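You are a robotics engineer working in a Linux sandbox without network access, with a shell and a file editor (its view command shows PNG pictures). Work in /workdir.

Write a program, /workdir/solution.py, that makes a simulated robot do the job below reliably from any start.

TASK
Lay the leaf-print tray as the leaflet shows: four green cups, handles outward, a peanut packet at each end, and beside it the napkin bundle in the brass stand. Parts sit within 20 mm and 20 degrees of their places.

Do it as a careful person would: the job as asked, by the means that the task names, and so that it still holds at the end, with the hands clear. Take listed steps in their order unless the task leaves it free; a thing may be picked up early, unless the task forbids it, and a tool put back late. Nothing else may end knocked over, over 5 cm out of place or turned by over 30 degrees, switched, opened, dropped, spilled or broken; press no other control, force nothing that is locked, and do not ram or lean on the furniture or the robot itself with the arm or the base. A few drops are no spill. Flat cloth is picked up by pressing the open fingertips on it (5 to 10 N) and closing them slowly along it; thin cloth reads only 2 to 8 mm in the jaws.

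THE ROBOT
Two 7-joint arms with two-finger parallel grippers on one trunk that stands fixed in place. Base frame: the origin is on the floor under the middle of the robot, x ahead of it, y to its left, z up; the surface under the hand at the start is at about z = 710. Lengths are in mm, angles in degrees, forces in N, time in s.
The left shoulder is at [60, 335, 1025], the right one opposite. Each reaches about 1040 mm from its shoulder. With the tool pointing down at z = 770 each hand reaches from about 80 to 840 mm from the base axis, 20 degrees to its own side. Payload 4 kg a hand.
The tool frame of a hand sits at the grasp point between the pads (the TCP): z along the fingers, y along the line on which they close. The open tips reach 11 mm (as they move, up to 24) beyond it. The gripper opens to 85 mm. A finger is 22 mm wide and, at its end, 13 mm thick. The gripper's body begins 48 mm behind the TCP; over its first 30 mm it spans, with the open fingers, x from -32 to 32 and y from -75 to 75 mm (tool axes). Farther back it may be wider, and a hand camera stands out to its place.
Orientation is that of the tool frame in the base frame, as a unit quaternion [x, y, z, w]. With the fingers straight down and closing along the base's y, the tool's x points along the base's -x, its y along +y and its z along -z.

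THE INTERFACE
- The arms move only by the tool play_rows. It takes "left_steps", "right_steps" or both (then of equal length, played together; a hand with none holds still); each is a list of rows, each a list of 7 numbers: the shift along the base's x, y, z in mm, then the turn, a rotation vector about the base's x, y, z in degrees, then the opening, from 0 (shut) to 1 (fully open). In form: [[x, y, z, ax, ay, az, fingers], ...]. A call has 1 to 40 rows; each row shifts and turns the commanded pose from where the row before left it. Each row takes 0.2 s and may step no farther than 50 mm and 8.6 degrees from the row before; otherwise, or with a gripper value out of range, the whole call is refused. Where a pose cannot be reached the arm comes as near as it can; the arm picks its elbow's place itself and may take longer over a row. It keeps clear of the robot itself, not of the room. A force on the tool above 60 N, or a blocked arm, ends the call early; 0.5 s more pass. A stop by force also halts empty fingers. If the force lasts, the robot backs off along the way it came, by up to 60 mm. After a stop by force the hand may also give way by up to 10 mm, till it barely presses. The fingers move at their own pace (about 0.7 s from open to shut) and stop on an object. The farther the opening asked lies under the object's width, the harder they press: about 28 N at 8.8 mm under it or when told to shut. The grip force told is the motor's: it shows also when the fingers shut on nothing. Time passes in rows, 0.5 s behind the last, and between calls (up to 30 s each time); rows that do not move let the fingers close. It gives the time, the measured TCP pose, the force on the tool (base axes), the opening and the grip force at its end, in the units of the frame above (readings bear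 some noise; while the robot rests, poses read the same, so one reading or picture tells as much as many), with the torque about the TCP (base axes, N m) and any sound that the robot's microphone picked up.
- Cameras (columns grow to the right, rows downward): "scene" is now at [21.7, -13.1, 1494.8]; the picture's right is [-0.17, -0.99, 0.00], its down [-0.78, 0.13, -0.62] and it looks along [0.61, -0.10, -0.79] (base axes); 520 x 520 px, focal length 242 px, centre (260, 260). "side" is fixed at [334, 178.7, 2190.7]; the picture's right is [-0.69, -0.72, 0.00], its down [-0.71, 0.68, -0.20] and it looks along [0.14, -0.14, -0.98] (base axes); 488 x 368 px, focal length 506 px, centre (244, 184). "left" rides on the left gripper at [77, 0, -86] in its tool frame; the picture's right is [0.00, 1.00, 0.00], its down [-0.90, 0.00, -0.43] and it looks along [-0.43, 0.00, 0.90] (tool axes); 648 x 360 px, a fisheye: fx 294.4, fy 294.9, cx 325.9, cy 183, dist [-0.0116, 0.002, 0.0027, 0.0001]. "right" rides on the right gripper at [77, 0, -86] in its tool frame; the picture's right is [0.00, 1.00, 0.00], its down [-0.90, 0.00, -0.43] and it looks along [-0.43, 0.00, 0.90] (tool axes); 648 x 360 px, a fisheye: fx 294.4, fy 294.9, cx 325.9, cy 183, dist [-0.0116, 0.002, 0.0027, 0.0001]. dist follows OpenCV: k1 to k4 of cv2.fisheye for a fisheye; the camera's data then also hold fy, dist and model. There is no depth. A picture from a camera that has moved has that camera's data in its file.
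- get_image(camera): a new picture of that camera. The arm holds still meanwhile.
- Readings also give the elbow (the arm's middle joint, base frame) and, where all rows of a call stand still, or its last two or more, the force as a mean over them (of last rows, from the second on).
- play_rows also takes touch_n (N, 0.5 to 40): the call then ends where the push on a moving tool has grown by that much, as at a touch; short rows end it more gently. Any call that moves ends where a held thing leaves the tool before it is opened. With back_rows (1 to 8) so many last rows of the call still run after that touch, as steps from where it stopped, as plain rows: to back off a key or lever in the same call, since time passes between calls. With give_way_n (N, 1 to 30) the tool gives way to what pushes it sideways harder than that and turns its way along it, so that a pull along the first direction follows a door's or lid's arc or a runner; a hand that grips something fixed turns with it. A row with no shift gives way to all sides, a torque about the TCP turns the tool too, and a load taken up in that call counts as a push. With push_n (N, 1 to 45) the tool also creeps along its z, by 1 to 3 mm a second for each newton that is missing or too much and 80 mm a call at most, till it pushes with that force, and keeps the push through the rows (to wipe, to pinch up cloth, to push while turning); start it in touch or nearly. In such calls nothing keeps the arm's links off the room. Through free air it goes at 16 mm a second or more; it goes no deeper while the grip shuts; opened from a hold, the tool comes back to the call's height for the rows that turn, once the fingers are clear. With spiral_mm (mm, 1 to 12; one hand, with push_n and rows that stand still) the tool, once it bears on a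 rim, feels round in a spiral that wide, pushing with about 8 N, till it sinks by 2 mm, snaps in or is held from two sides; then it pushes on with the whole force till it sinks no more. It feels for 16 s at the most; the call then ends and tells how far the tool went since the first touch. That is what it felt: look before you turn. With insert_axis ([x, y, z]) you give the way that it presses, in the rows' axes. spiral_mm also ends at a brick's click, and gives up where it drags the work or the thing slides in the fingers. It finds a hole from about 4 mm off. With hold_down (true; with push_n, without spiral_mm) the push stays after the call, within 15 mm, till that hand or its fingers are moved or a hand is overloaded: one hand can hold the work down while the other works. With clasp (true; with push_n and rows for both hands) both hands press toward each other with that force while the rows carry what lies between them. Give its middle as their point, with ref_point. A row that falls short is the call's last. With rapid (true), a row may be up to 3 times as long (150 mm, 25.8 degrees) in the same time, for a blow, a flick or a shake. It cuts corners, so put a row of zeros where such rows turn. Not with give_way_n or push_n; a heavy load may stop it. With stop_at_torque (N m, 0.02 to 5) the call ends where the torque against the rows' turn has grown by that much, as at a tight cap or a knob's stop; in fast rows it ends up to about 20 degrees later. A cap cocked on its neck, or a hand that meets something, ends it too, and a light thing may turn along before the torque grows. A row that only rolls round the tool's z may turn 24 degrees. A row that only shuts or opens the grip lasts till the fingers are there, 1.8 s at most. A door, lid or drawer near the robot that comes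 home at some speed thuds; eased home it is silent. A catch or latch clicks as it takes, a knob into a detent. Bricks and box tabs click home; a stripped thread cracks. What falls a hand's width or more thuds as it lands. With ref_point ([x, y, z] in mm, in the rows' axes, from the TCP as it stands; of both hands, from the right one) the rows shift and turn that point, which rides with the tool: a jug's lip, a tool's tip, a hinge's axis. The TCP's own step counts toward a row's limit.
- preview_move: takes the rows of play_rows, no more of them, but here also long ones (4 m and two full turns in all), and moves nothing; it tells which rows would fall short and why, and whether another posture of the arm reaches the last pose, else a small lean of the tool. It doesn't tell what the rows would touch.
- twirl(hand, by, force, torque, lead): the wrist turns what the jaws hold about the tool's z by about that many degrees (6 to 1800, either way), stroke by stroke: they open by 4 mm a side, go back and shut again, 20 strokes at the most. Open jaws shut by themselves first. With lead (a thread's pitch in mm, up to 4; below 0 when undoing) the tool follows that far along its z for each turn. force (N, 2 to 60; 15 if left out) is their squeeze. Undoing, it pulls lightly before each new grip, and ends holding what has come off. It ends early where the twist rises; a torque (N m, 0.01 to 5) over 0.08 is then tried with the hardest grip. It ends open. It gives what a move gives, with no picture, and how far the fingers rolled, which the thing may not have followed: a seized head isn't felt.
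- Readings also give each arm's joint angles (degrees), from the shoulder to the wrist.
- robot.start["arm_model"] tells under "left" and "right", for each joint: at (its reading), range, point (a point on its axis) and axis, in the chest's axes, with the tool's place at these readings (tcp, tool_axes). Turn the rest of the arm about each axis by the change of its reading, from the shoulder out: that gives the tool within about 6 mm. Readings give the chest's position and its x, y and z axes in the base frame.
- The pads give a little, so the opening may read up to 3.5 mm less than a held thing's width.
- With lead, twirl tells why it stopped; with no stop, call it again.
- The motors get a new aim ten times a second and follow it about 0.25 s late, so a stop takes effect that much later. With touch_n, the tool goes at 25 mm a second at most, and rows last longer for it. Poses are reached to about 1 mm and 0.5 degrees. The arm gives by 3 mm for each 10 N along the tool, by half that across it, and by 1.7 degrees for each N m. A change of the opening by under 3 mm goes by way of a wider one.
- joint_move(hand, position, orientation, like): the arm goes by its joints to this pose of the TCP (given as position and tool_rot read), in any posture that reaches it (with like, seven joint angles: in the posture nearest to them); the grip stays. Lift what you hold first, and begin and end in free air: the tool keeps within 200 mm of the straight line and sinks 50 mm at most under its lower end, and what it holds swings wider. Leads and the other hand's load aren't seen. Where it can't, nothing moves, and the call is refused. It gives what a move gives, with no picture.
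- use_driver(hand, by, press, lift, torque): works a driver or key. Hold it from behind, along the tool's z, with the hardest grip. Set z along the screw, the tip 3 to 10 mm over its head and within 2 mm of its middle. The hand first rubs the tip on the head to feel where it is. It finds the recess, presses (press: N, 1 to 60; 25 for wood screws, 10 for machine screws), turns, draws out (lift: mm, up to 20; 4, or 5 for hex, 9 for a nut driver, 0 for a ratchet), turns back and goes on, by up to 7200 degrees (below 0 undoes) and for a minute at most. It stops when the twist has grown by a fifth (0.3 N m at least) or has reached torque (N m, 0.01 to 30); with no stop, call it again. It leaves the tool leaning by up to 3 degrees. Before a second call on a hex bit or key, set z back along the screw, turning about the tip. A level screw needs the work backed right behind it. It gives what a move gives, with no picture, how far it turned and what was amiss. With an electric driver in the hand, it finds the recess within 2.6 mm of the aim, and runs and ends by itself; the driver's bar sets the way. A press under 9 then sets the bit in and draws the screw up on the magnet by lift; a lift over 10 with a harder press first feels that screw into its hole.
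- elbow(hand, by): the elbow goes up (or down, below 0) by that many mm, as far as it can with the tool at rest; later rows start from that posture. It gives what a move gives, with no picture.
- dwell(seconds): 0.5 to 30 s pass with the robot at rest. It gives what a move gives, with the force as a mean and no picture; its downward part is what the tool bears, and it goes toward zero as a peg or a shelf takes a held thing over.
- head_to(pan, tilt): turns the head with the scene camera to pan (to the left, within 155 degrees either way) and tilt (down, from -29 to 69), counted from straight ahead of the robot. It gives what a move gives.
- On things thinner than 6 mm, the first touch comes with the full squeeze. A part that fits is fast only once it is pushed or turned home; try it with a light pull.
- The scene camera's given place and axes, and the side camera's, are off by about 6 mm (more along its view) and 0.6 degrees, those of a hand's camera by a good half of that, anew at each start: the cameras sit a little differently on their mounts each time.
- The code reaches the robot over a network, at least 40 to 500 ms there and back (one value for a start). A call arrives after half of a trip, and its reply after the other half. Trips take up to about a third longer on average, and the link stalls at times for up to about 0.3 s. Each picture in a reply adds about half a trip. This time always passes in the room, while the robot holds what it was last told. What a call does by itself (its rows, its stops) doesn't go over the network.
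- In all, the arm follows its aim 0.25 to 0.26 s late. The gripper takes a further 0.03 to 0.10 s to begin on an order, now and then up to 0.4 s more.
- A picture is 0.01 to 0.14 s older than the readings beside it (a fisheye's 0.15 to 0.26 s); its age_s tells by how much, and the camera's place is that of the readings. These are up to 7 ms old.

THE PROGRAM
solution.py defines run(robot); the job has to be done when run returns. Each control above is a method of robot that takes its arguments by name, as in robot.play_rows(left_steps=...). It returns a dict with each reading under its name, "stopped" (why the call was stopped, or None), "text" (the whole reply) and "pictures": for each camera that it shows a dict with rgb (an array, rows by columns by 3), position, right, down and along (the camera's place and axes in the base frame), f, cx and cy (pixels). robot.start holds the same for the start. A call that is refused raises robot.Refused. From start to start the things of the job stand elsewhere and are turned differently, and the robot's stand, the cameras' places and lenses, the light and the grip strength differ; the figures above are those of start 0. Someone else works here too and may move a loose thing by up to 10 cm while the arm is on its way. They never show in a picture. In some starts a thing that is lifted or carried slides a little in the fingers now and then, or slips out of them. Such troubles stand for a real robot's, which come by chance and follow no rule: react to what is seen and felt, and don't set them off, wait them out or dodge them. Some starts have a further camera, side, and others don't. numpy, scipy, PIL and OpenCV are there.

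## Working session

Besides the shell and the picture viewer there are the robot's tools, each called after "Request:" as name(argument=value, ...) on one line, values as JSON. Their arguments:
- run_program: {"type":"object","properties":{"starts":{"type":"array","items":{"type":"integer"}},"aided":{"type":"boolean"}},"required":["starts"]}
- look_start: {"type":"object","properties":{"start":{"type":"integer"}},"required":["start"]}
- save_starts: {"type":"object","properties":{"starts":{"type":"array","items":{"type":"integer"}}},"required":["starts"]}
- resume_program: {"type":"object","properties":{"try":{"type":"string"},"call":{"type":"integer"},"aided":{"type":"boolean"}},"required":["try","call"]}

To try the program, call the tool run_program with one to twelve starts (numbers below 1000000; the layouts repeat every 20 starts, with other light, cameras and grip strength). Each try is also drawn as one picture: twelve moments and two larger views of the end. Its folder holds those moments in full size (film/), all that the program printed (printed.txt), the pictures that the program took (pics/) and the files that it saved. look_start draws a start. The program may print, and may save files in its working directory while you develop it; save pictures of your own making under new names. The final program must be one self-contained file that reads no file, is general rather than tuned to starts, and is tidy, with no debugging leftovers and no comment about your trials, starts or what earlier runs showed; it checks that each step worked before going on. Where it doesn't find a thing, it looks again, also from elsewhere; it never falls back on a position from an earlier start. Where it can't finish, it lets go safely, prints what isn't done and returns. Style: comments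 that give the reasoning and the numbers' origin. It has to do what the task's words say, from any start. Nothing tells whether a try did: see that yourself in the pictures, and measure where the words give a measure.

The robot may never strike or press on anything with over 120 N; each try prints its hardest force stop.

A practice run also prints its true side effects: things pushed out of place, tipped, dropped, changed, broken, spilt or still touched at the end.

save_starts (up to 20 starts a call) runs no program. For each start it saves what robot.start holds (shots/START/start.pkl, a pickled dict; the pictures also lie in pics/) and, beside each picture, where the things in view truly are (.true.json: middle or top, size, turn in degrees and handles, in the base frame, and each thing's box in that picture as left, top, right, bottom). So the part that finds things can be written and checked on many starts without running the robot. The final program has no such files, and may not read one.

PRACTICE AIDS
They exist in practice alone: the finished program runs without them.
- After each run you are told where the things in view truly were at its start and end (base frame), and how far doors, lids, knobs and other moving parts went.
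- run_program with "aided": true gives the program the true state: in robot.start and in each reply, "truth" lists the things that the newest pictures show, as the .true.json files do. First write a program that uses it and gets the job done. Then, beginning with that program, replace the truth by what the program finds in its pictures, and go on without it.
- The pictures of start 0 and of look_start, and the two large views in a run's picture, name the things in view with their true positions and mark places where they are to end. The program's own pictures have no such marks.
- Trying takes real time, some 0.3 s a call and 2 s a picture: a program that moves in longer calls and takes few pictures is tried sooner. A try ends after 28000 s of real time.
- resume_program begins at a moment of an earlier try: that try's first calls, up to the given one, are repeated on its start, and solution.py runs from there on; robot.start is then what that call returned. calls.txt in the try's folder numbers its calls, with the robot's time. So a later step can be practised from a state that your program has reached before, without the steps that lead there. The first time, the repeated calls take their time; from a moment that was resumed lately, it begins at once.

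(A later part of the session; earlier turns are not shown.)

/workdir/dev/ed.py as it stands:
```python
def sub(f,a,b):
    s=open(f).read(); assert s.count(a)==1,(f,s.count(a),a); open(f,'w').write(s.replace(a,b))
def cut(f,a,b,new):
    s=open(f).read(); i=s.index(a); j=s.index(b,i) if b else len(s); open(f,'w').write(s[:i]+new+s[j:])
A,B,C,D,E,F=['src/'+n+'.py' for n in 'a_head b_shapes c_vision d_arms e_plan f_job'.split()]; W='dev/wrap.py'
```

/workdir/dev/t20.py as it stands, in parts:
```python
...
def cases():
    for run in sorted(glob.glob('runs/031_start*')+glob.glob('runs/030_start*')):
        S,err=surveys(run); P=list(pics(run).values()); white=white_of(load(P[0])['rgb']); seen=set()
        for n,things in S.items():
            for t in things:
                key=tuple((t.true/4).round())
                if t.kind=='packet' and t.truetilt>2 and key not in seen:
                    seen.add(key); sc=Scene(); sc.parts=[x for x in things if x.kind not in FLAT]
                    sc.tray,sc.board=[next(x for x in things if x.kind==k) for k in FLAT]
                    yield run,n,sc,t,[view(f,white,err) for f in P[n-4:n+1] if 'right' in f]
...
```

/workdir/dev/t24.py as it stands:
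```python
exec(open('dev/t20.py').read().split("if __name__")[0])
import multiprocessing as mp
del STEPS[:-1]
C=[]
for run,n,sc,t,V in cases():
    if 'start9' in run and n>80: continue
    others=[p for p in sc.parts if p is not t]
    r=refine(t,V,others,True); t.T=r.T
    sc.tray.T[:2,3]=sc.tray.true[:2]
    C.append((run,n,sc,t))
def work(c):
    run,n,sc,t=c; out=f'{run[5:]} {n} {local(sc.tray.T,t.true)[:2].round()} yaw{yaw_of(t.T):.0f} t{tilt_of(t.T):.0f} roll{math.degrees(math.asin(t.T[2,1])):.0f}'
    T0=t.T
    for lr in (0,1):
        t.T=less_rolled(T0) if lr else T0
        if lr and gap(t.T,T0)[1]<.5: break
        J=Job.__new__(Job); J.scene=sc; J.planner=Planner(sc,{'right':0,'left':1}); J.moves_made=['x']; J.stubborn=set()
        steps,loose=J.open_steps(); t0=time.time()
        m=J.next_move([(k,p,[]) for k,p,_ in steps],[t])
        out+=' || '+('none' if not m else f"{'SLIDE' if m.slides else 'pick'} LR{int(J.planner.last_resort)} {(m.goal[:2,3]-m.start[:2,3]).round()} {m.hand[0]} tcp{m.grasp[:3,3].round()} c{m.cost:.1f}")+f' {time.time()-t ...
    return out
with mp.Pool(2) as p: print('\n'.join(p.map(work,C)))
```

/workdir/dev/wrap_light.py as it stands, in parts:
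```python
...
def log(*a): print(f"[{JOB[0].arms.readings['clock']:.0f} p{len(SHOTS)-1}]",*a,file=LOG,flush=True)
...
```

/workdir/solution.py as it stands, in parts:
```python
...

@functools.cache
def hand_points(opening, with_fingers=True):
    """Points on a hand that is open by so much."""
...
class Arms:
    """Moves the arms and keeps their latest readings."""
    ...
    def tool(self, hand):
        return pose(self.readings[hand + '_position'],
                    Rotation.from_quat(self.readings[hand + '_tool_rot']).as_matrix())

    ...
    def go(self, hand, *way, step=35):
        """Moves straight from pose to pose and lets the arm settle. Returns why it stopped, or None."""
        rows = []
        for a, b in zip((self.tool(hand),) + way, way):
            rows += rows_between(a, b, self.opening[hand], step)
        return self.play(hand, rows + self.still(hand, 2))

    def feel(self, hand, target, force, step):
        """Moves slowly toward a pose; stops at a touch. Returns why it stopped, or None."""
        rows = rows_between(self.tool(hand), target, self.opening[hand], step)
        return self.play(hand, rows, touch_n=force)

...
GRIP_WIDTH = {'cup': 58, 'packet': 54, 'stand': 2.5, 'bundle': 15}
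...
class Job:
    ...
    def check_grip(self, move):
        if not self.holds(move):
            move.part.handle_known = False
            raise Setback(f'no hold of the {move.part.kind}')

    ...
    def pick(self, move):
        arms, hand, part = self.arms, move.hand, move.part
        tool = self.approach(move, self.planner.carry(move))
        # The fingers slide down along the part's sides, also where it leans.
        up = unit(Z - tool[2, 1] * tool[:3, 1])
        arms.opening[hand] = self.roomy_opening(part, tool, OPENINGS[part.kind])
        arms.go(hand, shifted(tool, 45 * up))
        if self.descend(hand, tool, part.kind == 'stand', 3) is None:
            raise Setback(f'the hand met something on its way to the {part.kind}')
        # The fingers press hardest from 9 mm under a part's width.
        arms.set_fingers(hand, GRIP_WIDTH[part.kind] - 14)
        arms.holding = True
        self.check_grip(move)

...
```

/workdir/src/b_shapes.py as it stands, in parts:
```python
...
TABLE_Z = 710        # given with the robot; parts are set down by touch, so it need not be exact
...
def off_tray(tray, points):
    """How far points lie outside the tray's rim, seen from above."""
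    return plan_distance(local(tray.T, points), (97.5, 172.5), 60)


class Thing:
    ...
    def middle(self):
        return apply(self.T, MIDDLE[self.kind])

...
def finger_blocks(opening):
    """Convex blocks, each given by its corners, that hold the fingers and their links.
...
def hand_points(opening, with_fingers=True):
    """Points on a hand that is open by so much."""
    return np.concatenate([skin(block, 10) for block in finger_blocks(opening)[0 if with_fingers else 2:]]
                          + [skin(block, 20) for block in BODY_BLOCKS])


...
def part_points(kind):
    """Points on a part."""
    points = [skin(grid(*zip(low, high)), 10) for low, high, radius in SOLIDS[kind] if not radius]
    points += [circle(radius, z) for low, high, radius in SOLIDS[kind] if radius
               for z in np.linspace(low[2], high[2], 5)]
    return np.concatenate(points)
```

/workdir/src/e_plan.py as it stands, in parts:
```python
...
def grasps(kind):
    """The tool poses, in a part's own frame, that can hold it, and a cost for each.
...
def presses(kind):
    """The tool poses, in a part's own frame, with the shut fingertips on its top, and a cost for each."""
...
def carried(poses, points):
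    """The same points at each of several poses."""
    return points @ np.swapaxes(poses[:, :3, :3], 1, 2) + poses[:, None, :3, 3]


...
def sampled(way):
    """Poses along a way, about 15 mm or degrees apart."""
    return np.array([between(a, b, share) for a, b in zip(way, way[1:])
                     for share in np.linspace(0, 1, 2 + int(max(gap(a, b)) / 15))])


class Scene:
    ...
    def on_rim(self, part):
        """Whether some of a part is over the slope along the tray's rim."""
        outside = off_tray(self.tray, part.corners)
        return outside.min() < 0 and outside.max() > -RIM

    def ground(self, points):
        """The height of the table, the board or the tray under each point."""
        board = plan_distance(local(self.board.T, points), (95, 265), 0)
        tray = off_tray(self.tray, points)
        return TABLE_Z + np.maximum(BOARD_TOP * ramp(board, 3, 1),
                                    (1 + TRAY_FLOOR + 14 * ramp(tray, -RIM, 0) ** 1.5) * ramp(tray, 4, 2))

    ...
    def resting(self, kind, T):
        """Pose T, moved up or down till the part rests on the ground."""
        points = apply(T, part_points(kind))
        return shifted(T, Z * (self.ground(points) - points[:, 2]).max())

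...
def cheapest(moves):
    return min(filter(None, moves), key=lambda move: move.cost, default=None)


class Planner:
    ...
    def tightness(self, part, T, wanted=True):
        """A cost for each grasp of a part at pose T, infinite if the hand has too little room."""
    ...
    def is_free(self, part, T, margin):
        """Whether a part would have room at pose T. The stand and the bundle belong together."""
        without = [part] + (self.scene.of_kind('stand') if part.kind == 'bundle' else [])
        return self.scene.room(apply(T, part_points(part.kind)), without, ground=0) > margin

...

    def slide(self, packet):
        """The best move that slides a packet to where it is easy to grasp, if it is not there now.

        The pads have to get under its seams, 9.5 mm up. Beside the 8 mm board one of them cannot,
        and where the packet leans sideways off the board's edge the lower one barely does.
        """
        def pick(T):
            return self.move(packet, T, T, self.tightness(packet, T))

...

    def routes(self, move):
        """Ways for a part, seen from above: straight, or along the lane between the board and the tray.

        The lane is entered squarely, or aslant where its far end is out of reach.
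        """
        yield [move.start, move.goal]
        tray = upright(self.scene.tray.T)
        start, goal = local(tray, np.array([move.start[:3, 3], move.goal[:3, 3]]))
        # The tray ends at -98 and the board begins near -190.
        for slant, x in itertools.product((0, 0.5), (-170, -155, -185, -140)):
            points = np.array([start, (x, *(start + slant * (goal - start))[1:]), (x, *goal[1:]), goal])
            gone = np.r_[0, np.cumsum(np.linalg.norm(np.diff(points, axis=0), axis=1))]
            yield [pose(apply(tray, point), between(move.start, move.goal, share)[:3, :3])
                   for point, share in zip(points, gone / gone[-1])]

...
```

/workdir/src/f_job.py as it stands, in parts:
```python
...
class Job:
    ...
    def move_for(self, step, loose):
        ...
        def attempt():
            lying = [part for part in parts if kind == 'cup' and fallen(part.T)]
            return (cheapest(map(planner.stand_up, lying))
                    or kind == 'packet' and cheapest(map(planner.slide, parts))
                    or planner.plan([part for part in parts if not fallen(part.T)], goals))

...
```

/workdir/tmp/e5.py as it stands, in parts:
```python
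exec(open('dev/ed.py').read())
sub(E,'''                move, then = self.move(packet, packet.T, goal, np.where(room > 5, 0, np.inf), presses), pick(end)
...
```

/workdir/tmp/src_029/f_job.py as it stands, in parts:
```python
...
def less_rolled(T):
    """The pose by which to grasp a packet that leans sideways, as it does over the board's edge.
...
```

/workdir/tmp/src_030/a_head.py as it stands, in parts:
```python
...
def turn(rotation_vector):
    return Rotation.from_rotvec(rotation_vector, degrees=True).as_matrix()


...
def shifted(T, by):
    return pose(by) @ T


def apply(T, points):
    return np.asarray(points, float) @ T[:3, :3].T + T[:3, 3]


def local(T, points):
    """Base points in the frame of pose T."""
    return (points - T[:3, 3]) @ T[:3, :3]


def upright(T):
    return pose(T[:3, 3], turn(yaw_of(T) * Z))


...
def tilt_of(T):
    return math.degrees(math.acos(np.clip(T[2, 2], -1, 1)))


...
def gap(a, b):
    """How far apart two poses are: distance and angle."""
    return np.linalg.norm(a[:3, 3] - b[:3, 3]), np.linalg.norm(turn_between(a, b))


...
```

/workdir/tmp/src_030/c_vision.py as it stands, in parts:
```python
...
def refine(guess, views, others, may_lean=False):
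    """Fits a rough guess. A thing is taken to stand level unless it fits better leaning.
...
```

```bash
cd /workdir && python3 - <<'E'
exec(open('dev/ed.py').read())
cut(E,"    def slide(self, packet):","    def routes(self",'''    def pick_at(self, part, T):
        """The best way to take hold of a part if it were at pose T."""
        return self.move(part, T, T, self.tightness(part, T))

    def should_slide(self, packet):
        """Whether a packet is better slid to another spot before it is grasped.

        The pads have to get under its seams, 9.5 mm up. Beside the 8 mm board one of them cannot,
        and where the packet leans sideways off the board's edge the lower one barely does.
        """
        failed = [old.slides for old in self.failed if gap(old.start, packet.T)[0] < 15]
        # Higher than the tray's rim it lies on another part, which the push could upset.
        if failed.count(True) > 1 or packet.middle[2] > TABLE_Z + 28:
            return False
        if failed.count(False) > 1:
            return True
        if off_tray(self.scene.tray, packet.middle) < 0:   # pressed on, the tray creeps by up to 15 mm
            return self.last_resort and not self.pick_at(packet, packet.T)
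        return abs(packet.T[2, 1]) > math.sin(math.radians(6)) or not self.pick_at(packet, packet.T)

    def slide(self, packet):
        """The best move that slides a packet to where it is easy to grasp."""
        scene, tools, moves = self.scene, presses('packet')[0], []
        lengths = (15, 30, 45) if off_tray(scene.tray, packet.middle) < 0 else (30, 50, 80, 120)
        for length, bearing in itertools.product(lengths, range(0, 360, 30)):
            goal = shifted(packet.T, turn(bearing * Z) @ X * length)
            end = scene.resting('packet', upright(goal))
            way = sampled([packet.T, end])
            # It goes to level ground, not uphill, and not toward the table's edge close behind the board.
            if (np.ptp(scene.ground(apply(end, part_points('packet')))) < 2 and end[2, 3] < goal[2, 3] + 2
                    and local(scene.board.T, end[:3, 3])[0] > -70 and self.is_free(packet, end, 3)
                    and all(self.is_free(packet, T, 0) for T in way[1:])):
                room = np.min([scene.room(carried(T @ tools, hand_points(0)), [packet]) for T in way], 0)
                move = self.move(packet, packet.T, goal, np.where(room > 5, 0, np.inf), presses)
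                then = move and self.pick_at(packet, end)
                if then:
                    move.slides, move.cost = True, move.cost + then.cost + length / 50
                    moves.append(move)
        return cheapest(moves)

''')
sub(F,"""            return (cheapest(map(planner.stand_up, lying))
                    or kind == 'packet' and cheapest(map(planner.slide, parts))
""","""            stuck = [part for part in parts if kind == 'packet' and planner.should_slide(part)]
            return (cheapest(map(planner.stand_up, lying)) or cheapest(map(planner.slide, stuck))
""")
sub('dev/t24.py',"for lr in (0,1):\n        t.T=less_rolled(T0) if lr else T0\n        if lr and gap(t.T,T0)[1]<.5: break","for lr in (0,):")
sub('dev/t20.py',"glob.glob('runs/031_start*')+glob.glob('runs/030_start*')","glob.glob(sys.argv[1] if sys.argv[1:] else 'runs/03[01]_start*')")
sub('dev/t24.py',"if 'start9' in run and n>80: continue","if 'start9' in run and n>80 or off_tray(sc.tray,t.middle)>40: continue")
sub('dev/t24.py',"refine(t,V,others,True)","refine(t,V,others,sc.on_rim(t))")
E
time python3 dev/t24.py 'runs/03[12]_start*'
```

```text
031_start0 63 [ -20. -199.] yaw-2 t11 roll10 || pick LR0 [18. 86.] r tcp[-59.   0.  26.] c6.5 18s
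031_start11 65 [-34. 127.] yaw-19 t7 roll5 || pick LR0 [ 37. -12.] r tcp[-34.   0.  29.] c3.9 3s
031_start11 73 [-35. 128.] yaw-17 t7 roll5 || pick LR0 [ 39. -12.] r tcp[-14.   0.  29.] c4.0 3s
031_start11 98 [-34. 126.] yaw-15 t6 roll5 || pick LR0 [ 38. -11.] r tcp[-34.   0.  29.] c4.2 3s
031_start11 104 [-33. 120.] yaw-15 t5 roll4 || pick LR0 [36. -5.] r tcp[-22.   0.  29.] c3.6 3s
031_start14 61 [ -15. -187.] yaw1 t28 roll28 || SLIDE LR0 [-43. -25.] r tcp[-7.  7. 44.] c2.6 1s
031_start14 88 [ -16. -190.] yaw-0 t22 roll22 || none 39s
031_start18 65 [  11. -133.] yaw-45 t13 roll-0 || pick LR0 [-9. 19.] r tcp[31.  0. 28.] c3.8 4s
031_start18 65 [-44. 128.] yaw-27 t11 roll5 || pick LR0 [ 47. -14.] l tcp[ 2.  0. 26.] c3.3 3s
031_start18 71 [  12. -132.] yaw-44 t13 roll0 || pick LR0 [-12.  17.] r tcp[38.  0. 26.] c3.5 3s
031_start18 71 [-46. 126.] yaw-29 t9 roll3 || pick LR0 [ 50. -12.] l tcp[ 2.  0. 26.] c2.5 3s
031_start18 106 [ -19. -188.] yaw-2 t32 roll32 || none 34s
031_start3 59 [-132. -127.] yaw22 t16 roll-4 || pick LR0 [134.  17.] r tcp[ 3.  0. 24.] c3.3 4s
031_start3 76 [-46. 120.] yaw29 t13 roll12 || none 39s
031_start3 101 [-45. 116.] yaw21 t8 roll6 || pick LR1 [46.  1.] r tcp[34.  0. 29.] c8.7 35s
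031_start9 77 [-28. 133.] yaw-27 t6 roll6 || pick LR0 [ 29. -22.] r tcp[-38.   0.  29.] c7.5 9s
031_start9 77 [ -29. -187.] yaw-8 t31 roll31 || SLIDE LR0 [-120.    0.] r tcp[ 0.  3. 45.] c2.8 0s
032_start11 69 [  15. -150.] yaw-5 t23 roll-23 || SLIDE LR1 [-22.  39.] r tcp[-2. -2. 45.] c3.0 22s
032_start11 69 [-132.  102.] yaw1 t15 roll1 || pick LR0 [135.  14.] l tcp[ 2.  0. 26.] c2.9 3s
032_start11 75 [  15. -153.] yaw-1 t27 roll-27 || SLIDE LR1 [-22.  39.] r tcp[ 4.  0. 45.] c2.7 20s
032_start11 75 [-132.   94.] yaw2 t15 roll0 || pick LR0 [135.  25.] r tcp[-2.  0. 26.] c2.9 3s
032_start11 88 [  15. -155.] yaw4 t29 roll-29 || SLIDE LR1 [-22.  39.] r tcp[ 4.  0. 45.] c3.1 19s
032_start11 107 [  15. -154.] yaw4 t29 roll-29 || SLIDE LR1 [-22.  39.] r tcp[ 4.  0. 45.] c3.1 15s
032_start11 113 [  18. -155.] yaw6 t30 roll-30 || SLIDE LR1 [-22.  39.] r tcp[ 4.  0. 45.] c2.8 21s
032_start11 119 [  18. -156.] yaw6 t30 roll-30 || SLIDE LR1 [-22.  39.] r tcp[ 4.  0. 45.] c2.4 20s
032_start16 68 [ -47. -109.] yaw20 t8 roll0 || pick LR0 [50. -3.] r tcp[-26.   0.  26.] c3.0 4s
032_start16 74 [ -53. -109.] yaw18 t10 roll0 || pick LR0 [56. -2.] r tcp[-50.   0.  26.] c3.7 4s
032_start16 88 [ -43. -109.] yaw5 t7 roll-1 || pick LR1 [45. -3.] r tcp[-50.   0.  29.] c8.5 40s
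032_start18 64 [-44. 109.] yaw18 t8 roll6 || pick LR1 [  50. -221.] r tcp[38.  0. 29.] c9.4 37s
032_start18 64 [-134. -106.] yaw159 t11 roll-4 || pick LR0 [133.  -4.] r tcp[ 7.  0. 25.] c2.7 2s
032_start18 87 [-33. 117.] yaw18 t5 roll4 || pick LR0 [35. -1.] l tcp[26.  0. 29.] c6.2 16s
032_start18 87 [  -2. -144.] yaw7 t10 roll-10 || pick LR0 [ 3. 32.] r tcp[14.  0. 29.] c5.0 17s
032_start18 96 [-32. 117.] yaw18 t0 roll0 || pick LR0 [34. -1.] l tcp[26.  0. 29.] c5.3 18s
032_start18 102 [-31. 118.] yaw11 t5 roll5 || pick LR1 [33. -0.] l tcp[26.  0. 29.] c9.1 16s
032_start18 149 [ 14. 130.] yaw-51 t6 roll6 || pick LR0 [-13. -15.] l tcp[ 2.  0. 26.] c2.8 1s
032_start2 62 [-62. 113.] yaw-13 t12 roll1 || pick LR0 [63.  0.] r tcp[-21.   0.  24.] c4.0 2s
032_start9 78 [ -1. 141.] yaw5 t10 roll10 || pick LR0 [  2. -28.] l tcp[ 7.  0. 28.] c4.4 3s
real	4m21.847s
user	8m21.719s
sys	0m5.610s
```

```bash
cd /workdir && grep -h "MOVE packet" runs/02[89]_*/log.txt | sed 's/.*pitch \([0-9]*\) tcp \[\([^]]*\)\].*/\1 \2/' | awk '{print $1, $4}' | sort -n | uniq -c | tr '\n' ';'; echo; python3 - <<'E'
exec(open('/workdir/dev/vt.py').read().replace("'src/","'/workdir/src/"))
T,c=grasps('packet'); 
print(sorted({(round(180-tilt_of(t)),round(t[2,3],1),round(apply(t,finger_blocks(54)[0])[:,2].min(),1)) for t in T}))
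E
```

```text
      7 0 22.8;      1 0 25.8;      1 7 24.7;      1 11 25.;      8 12 24.7;      1 12 25.5;      1 15 28.;     12 24 25.5;      1 27 28.5;     17 33 25.5;      1 41 28.;      4 42 25.;      1 46 22.6;      2 47 25.5;      3 50 24.;      1 58 22.6;
[(0, np.float64(22.8), np.float64(2.5)), (0, np.float64(25.8), np.float64(5.5)), (12, np.float64(24.7), np.float64(2.5)), (12, np.float64(27.7), np.float64(5.5)), (15, np.float64(25.0), np.float64(2.5)), (15, np.float64(28.0), np.float64(5.5)), (24, np.float64(25.5), np.float64(2.5)), (24, np.float64(28.5), np.float64(5.5)), (33, np.float64(25.5), np.float64(2.5)), (33, np.float64(28.5), np.float64(5.5)), (42, np.float64(25.0), np.float64(2.5)), (42, np.float64(28.0), np.float64(5.5)), (50, np.float64(24.0), np.float64(2.5)), (50, np.float64(27.0), np.float64(5.5)), (58, np.float64(22.6), np.float64(2.5)), (58, np.float64(25.6), np.float64(5.5))]
```

```bash
cd /workdir && python3 - <<'E'
exec(open('dev/ed.py').read())
sub(F,"""        # The fingers press hardest from 9 mm""","""        # A packet's shallow grasp is meant for uneven ground; the fingers go 3 mm deeper if they can.
        if part.kind == 'packet' and is_shallow(move.grasp) and not arms.readings['stopped']:
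            if arms.feel(hand, shifted(tool, -3 * up), 2.5, 1):
                arms.go(hand, shifted(arms.tool(hand), up))
        # The fingers press hardest from 9 mm""")
sub(E,"""@functools.cache
def presses""",'''def is_shallow(grasp):
    """Whether a grasp is the higher of the two that a packet has at each point."""
    return apply(grasp, finger_blocks(GRIP_WIDTH['packet'])[0])[:, 2].min() > 4


@functools.cache
def presses''')
E
cat > dev/x9.py <<'E'

# ---- experiment: lets packets go over the tray's near corner
MAXBAD,MAXCLOCK=16,2600
RNG=np.random.default_rng(int(time.time()*1000)%2**31); LEFT=[5]; PLAN=[None]
_carry=Job.carry; _ml=Job.move_load; _play=Arms.play
def play(A,h,rows,**o):
    r=_play(A,h,rows,**o)
    if 'push_n' in o: log('   pushed',A.tool(h)[:3,3],np.array(A.readings[h+'_force']),r)
    if o.get('touch_n')==2.5 and len(rows)<5 and not A.holding: log('   deeper',bool(r))
    return r
Arms.play=play
def carry(J,m):
    PLAN[0]=None; _carry(J,m)
    if m.part.kind=='packet' and LEFT[0] and off_tray(J.scene.tray,m.goal[:3,3])<0:
        LEFT[0]-=1; A=J.arms; h=m.hand; t=A.tool(h); x=RNG.uniform(25,85)
        back=shifted(t,np.array([-x-10,RNG.uniform(-6,6),0])); back[:3,:3]=turn(RNG.uniform(-12,12)*Z)@back[:3,:3]
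        A.go(h,back); o=61/85; rows=[[5.,0,0,0,0,0,o]]*3+[[0.]*6+[o]]*3
        A.play(h,rows); A.opening[h]=61; A.holding=False; log('CASE True',round(x)); log('SABOTAGE'); J.check_grip(m)
Job.carry=carry
E
cat src/*.py dev/wrap_light.py dev/x9.py > solution.py && python3 -c "import solution" && rm -f log.txt
```

```text
(no output)
```

Request:
run_program(starts=[0,16,3,9,17,2], aided=true)

```text
start 0: the program ran to its end; ended at 871 s after 399 calls; force stops 0; side effects: none; picture: runs/034_start0/film.png
truly, at the start (base frame, mm): green cup middle [574.0, -223.0, 750.0], turned 170.0 degrees; green cup middle [522.0, -379.0, 750.0], turned 36.0 degrees; green cup middle [406.0, -209.0, 750.0], turned -31.0 degrees; green cup middle [402.0, -393.0, 749.0], turned 31.0 degrees; peanut packet middle [451.0, 132.0, 728.0], turned 147.0 degrees; peanut packet middle [475.0, 23.0, 728.0], turned -92.0 degrees; brass napkin stand middle [475.0, -47.0, 752.0], turned 0.0 degrees; napkin bundle middle [475.0, -105.0, 770.0], turned 0.0 degrees; teaspoon middle [700.0, -525.0, 717.0], turned 5.0 degrees; snack board middle [475.0, -120.0, 727.0], turned -90.0 degrees; leaflet middle [856.0, 228.0, 830.0], turned -92.0 degrees; teaspoon middle [705.0, -575.0, 717.0], turned -4.0 degrees
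truly, at the end (base frame, mm): green cup middle [714.0, -133.0, 746.0], turned -179.0 degrees; green cup middle [819.0, -132.0, 746.0], turned 3.0 degrees; green cup middle [715.0, -212.0, 746.0], turned -176.0 degrees; green cup middle [821.0, -209.0, 746.0], turned 3.0 degrees; peanut packet middle [761.0, -63.0, 724.0], turned -100.0 degrees; peanut packet middle [766.0, -283.0, 724.0], turned -85.0 degrees; brass napkin stand middle [773.0, -435.0, 744.0], turned 2.0 degrees; napkin bundle middle [772.0, -435.0, 766.0], turned 1.0 degrees; paper napkin middle [677.0, 611.0, 742.0]; paper napkin middle [682.0, 602.0, 743.0]; paper napkin middle [681.0, 614.0, 743.0]; zip bag middle [690.0, 613.0, 739.0]; snack packet middle [711.0, 527.0, 743.0], turned 89.0 degrees; napkin holder middle [671.0, 654.0, 727.0], turned 39.0 degrees; snack packet middle [711.0, 526.0, 724.0], turned 90.0 degrees
Looking again: no hold of the packet
Looking again: no hold of the packet
Looking again: no hold of the packet
Looking again: no hold of the packet
Looking again: no hold of the packet
The tray is laid.
clock 870.6 pics 91

start 16: the program ran to its end; ended at 1070 s after 439 calls; force stops 0; side effects: none; picture: runs/034_start16/film.png
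truly, at the start (base frame, mm): green cup middle [736.0, -200.0, 749.0], turned -137.0 degrees; green cup middle [704.0, -299.0, 750.0], turned 161.0 degrees; green cup middle [518.0, -164.0, 745.0], turned 114.0 degrees; green cup middle [515.0, -341.0, 745.0], turned 104.0 degrees; peanut packet middle [614.0, 172.0, 728.0], turned 91.0 degrees; peanut packet middle [634.0, 63.0, 728.0], turned -92.0 degrees; brass napkin stand middle [634.0, -7.0, 752.0], turned 0.0 degrees; napkin bundle middle [633.0, -65.0, 770.0], turned 0.0 degrees; snack board middle [633.0, -80.0, 727.0], turned -90.0 degrees
truly, at the end (base frame, mm): green cup middle [865.0, -81.0, 746.0], turned -179.0 degrees; green cup middle [861.0, -159.0, 746.0], turned -179.0 degrees; green cup middle [962.0, -78.0, 746.0], turned 2.0 degrees; green cup middle [966.0, -158.0, 746.0], turned 3.0 degrees; peanut packet middle [916.0, -7.0, 724.0], turned -95.0 degrees; peanut packet middle [918.0, -229.0, 724.0], turned -83.0 degrees; brass napkin stand middle [926.0, -383.0, 744.0], turned 2.0 degrees; napkin bundle middle [924.0, -384.0, 766.0], turned 1.0 degrees
Looking again: no hold of the packet
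Looking again: no hold of the packet
Looking again: no hold of the packet
Looking again: no hold of the packet
Looking again: no hold of the packet
The tray is laid.
clock 1069.6 pics 97

start 3: the program ran to its end; ended at 922 s after 425 calls; force stops 0; side effects: none; picture: runs/034_start3/film.png
truly, at the start (base frame, mm): green cup middle [626.0, -181.0, 750.0], turned 33.0 degrees; green cup middle [573.0, -406.0, 744.0], turned -119.0 degrees; green cup middle [458.0, -222.0, 750.0], turned 178.0 degrees; green cup middle [453.0, -355.0, 750.0], turned -138.0 degrees; peanut packet middle [525.0, 107.0, 728.0], turned -87.0 degrees; peanut packet middle [525.0, 23.0, 728.0], turned -92.0 degrees; brass napkin stand middle [525.0, -47.0, 752.0], turned 0.0 degrees; napkin bundle middle [525.0, -105.0, 770.0], turned 0.0 degrees; snack board middle [525.0, -120.0, 727.0], turned -90.0 degrees; teaspoon middle [750.0, -525.0, 717.0], turned 5.0 degrees; placemat middle [807.0, -175.0, 710.0]; leaf-print serving tray middle [812.0, -172.0, 719.0], turned -89.0 degrees; teaspoon middle [755.0, -575.0, 717.0], turned -4.0 degrees
truly, at the end (base frame, mm): green cup middle [872.0, -200.0, 746.0], turned 1.0 degrees; green cup middle [869.0, -123.0, 746.0], turned 4.0 degrees; green cup middle [766.0, -126.0, 746.0], turned -180.0 degrees; green cup middle [767.0, -202.0, 746.0], turned 178.0 degrees; peanut packet middle [820.0, -277.0, 724.0], turned -87.0 degrees; peanut packet middle [816.0, -51.0, 724.0], turned -93.0 degrees; brass napkin stand middle [821.0, -435.0, 744.0], turned 1.0 degrees; napkin bundle middle [821.0, -437.0, 766.0], turned 1.0 degrees
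Looking again: no hold of the packet
Looking again: no hold of the packet
Looking again: no hold of the packet
Looking again: no hold of the packet
Looking again: no hold of the packet
Looking again: no hold of the packet
The tray is laid.
clock 921.6 pics 97

start 9: the program ran to its end; ended at 2164 s after 993 calls; force stops 0; side effects: none; picture: runs/034_start9/film.png
truly, at the start (base frame, mm): green cup middle [481.0, -142.0, 750.0], turned 125.0 degrees; green cup middle [450.0, -296.0, 746.0], turned -12.0 degrees; green cup middle [337.0, -92.0, 750.0], turned 31.0 degrees; green cup middle [352.0, -255.0, 750.0], turned 102.0 degrees; peanut packet middle [507.0, 246.0, 728.0], turned -58.0 degrees; peanut packet middle [411.0, 132.0, 728.0], turned -93.0 degrees; brass napkin stand middle [410.0, 62.0, 752.0], turned -1.0 degrees; napkin bundle middle [408.0, 4.0, 770.0], turned -1.0 degrees; snack board middle [408.0, -11.0, 727.0], turned -91.0 degrees; placemat middle [708.0, -74.0, 710.0]; leaf-print serving tray middle [712.0, -72.0, 720.0], turned -88.0 degrees; teaspoon middle [650.0, -425.0, 717.0], turned 5.0 degrees; leaflet middle [780.0, 322.0, 830.0], turned -90.0 degrees; teaspoon middle [655.0, -475.0, 717.0], turned -4.0 degrees
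truly, at the end (base frame, mm): green cup middle [677.0, -125.0, 746.0], turned -175.0 degrees; green cup middle [781.0, -116.0, 746.0], turned 5.0 degrees; green cup middle [671.0, -45.0, 746.0], turned -179.0 degrees; green cup middle [776.0, -37.0, 746.0], turned -3.0 degrees; peanut packet middle [717.0, 32.0, 724.0], turned -89.0 degrees; peanut packet middle [738.0, -194.0, 724.0], turned -83.0 degrees; brass napkin stand middle [750.0, -342.0, 744.0], turned 5.0 degrees; napkin bundle middle [748.0, -342.0, 766.0], turned 5.0 degrees; snack packet middle [661.0, 627.0, 743.0], turned 89.0 degrees; paper napkin middle [632.0, 702.0, 743.0]; paper napkin middle [630.0, 706.0, 741.0]; paper napkin middle [627.0, 711.0, 742.0]; paper napkin middle [631.0, 714.0, 743.0]; snack packet middle [661.0, 626.0, 724.0], turned 90.0 degrees; teaspoon middle [655.0, -475.0, 717.0], turned -4.0 degrees; zip bag middle [640.0, 713.0, 739.0]
Looking again: no hold of the cup
Looking again: no hold of the packet
Looking again: no hold of the packet
Looking again: no hold of the packet
Looking again: no hold of the packet
Looking again: no hold of the packet
Looking again: no hold of the packet
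Looking again: the cup has moved
Looking again: the cup has moved
Looking again: no hold of the cup
Looking again: no hold of the bundle
Looking again: no hold of the packet
Looking again: no hold of the packet
Looking again: the packet was stopped on its way
The tray is laid.
clock 2163.8 pics 222

start 17: the program ran to its end; ended at 887 s after 426 calls; force stops 0; side effects: none; picture: runs/034_start17/film.png
truly, at the start (base frame, mm): green cup middle [679.0, -97.0, 748.0], turned 166.0 degrees; green cup middle [662.0, -182.0, 750.0], turned 5.0 degrees; green cup middle [464.0, -70.0, 748.0], turned -50.0 degrees; green cup middle [489.0, -288.0, 747.0], turned 162.0 degrees; peanut packet middle [622.0, 212.0, 728.0], turned 87.0 degrees; peanut packet middle [586.0, 128.0, 728.0], turned -96.0 degrees; brass napkin stand middle [581.0, 58.0, 752.0], turned -4.0 degrees; napkin bundle middle [577.0, 0.0, 770.0], turned -4.0 degrees; snack board middle [576.0, -15.0, 727.0], turned -94.0 degrees
truly, at the end (base frame, mm): green cup middle [813.0, -32.0, 746.0], turned -179.0 degrees; green cup middle [915.0, -30.0, 746.0], turned 1.0 degrees; green cup middle [917.0, -107.0, 746.0], turned 1.0 degrees; green cup middle [811.0, -107.0, 746.0], turned 178.0 degrees; peanut packet middle [870.0, -184.0, 724.0], turned -91.0 degrees; peanut packet middle [865.0, 44.0, 724.0], turned -92.0 degrees; brass napkin stand middle [867.0, -335.0, 744.0], turned 1.0 degrees; napkin bundle middle [868.0, -336.0, 766.0], turned 1.0 degrees
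Looking again: no hold of the packet
Looking again: no hold of the packet
Looking again: no hold of the packet
Looking again: no hold of the packet
Looking again: no hold of the packet
The tray is laid.
clock 887.1 pics 94

start 2: the program ran to its end; ended at 803 s after 402 calls; force stops 0; side effects: none; picture: runs/034_start2/film.png
truly, at the start (base frame, mm): green cup middle [586.0, -120.0, 750.0], turned -104.0 degrees; green cup middle [633.0, -244.0, 745.0], turned -51.0 degrees; green cup middle [444.0, -80.0, 750.0], turned 48.0 degrees; green cup middle [452.0, -232.0, 750.0], turned 74.0 degrees; peanut packet middle [580.0, 261.0, 724.0], turned -19.0 degrees; peanut packet middle [534.0, 126.0, 728.0], turned -95.0 degrees; brass napkin stand middle [530.0, 56.0, 752.0], turned -3.0 degrees; napkin bundle middle [527.0, -2.0, 770.0], turned -3.0 degrees; snack board middle [527.0, -17.0, 727.0], turned -93.0 degrees; leaflet middle [880.0, 325.0, 830.0], turned -89.0 degrees
truly, at the end (base frame, mm): green cup middle [759.0, -35.0, 746.0], turned -179.0 degrees; green cup middle [864.0, -31.0, 746.0], turned 2.0 degrees; green cup middle [866.0, -111.0, 746.0], turned -3.0 degrees; green cup middle [763.0, -113.0, 746.0], turned 179.0 degrees; peanut packet middle [807.0, 40.0, 724.0], turned -96.0 degrees; peanut packet middle [821.0, -183.0, 724.0], turned -87.0 degrees; brass napkin stand middle [820.0, -333.0, 744.0], turned 1.0 degrees; napkin bundle middle [820.0, -332.0, 766.0], turned 2.0 degrees
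Looking again: no hold of the packet
Looking again: no hold of the packet
Looking again: no hold of the packet
Looking again: no hold of the packet
Looking again: no hold of the packet
The tray is laid.
clock 802.6 pics 91
```

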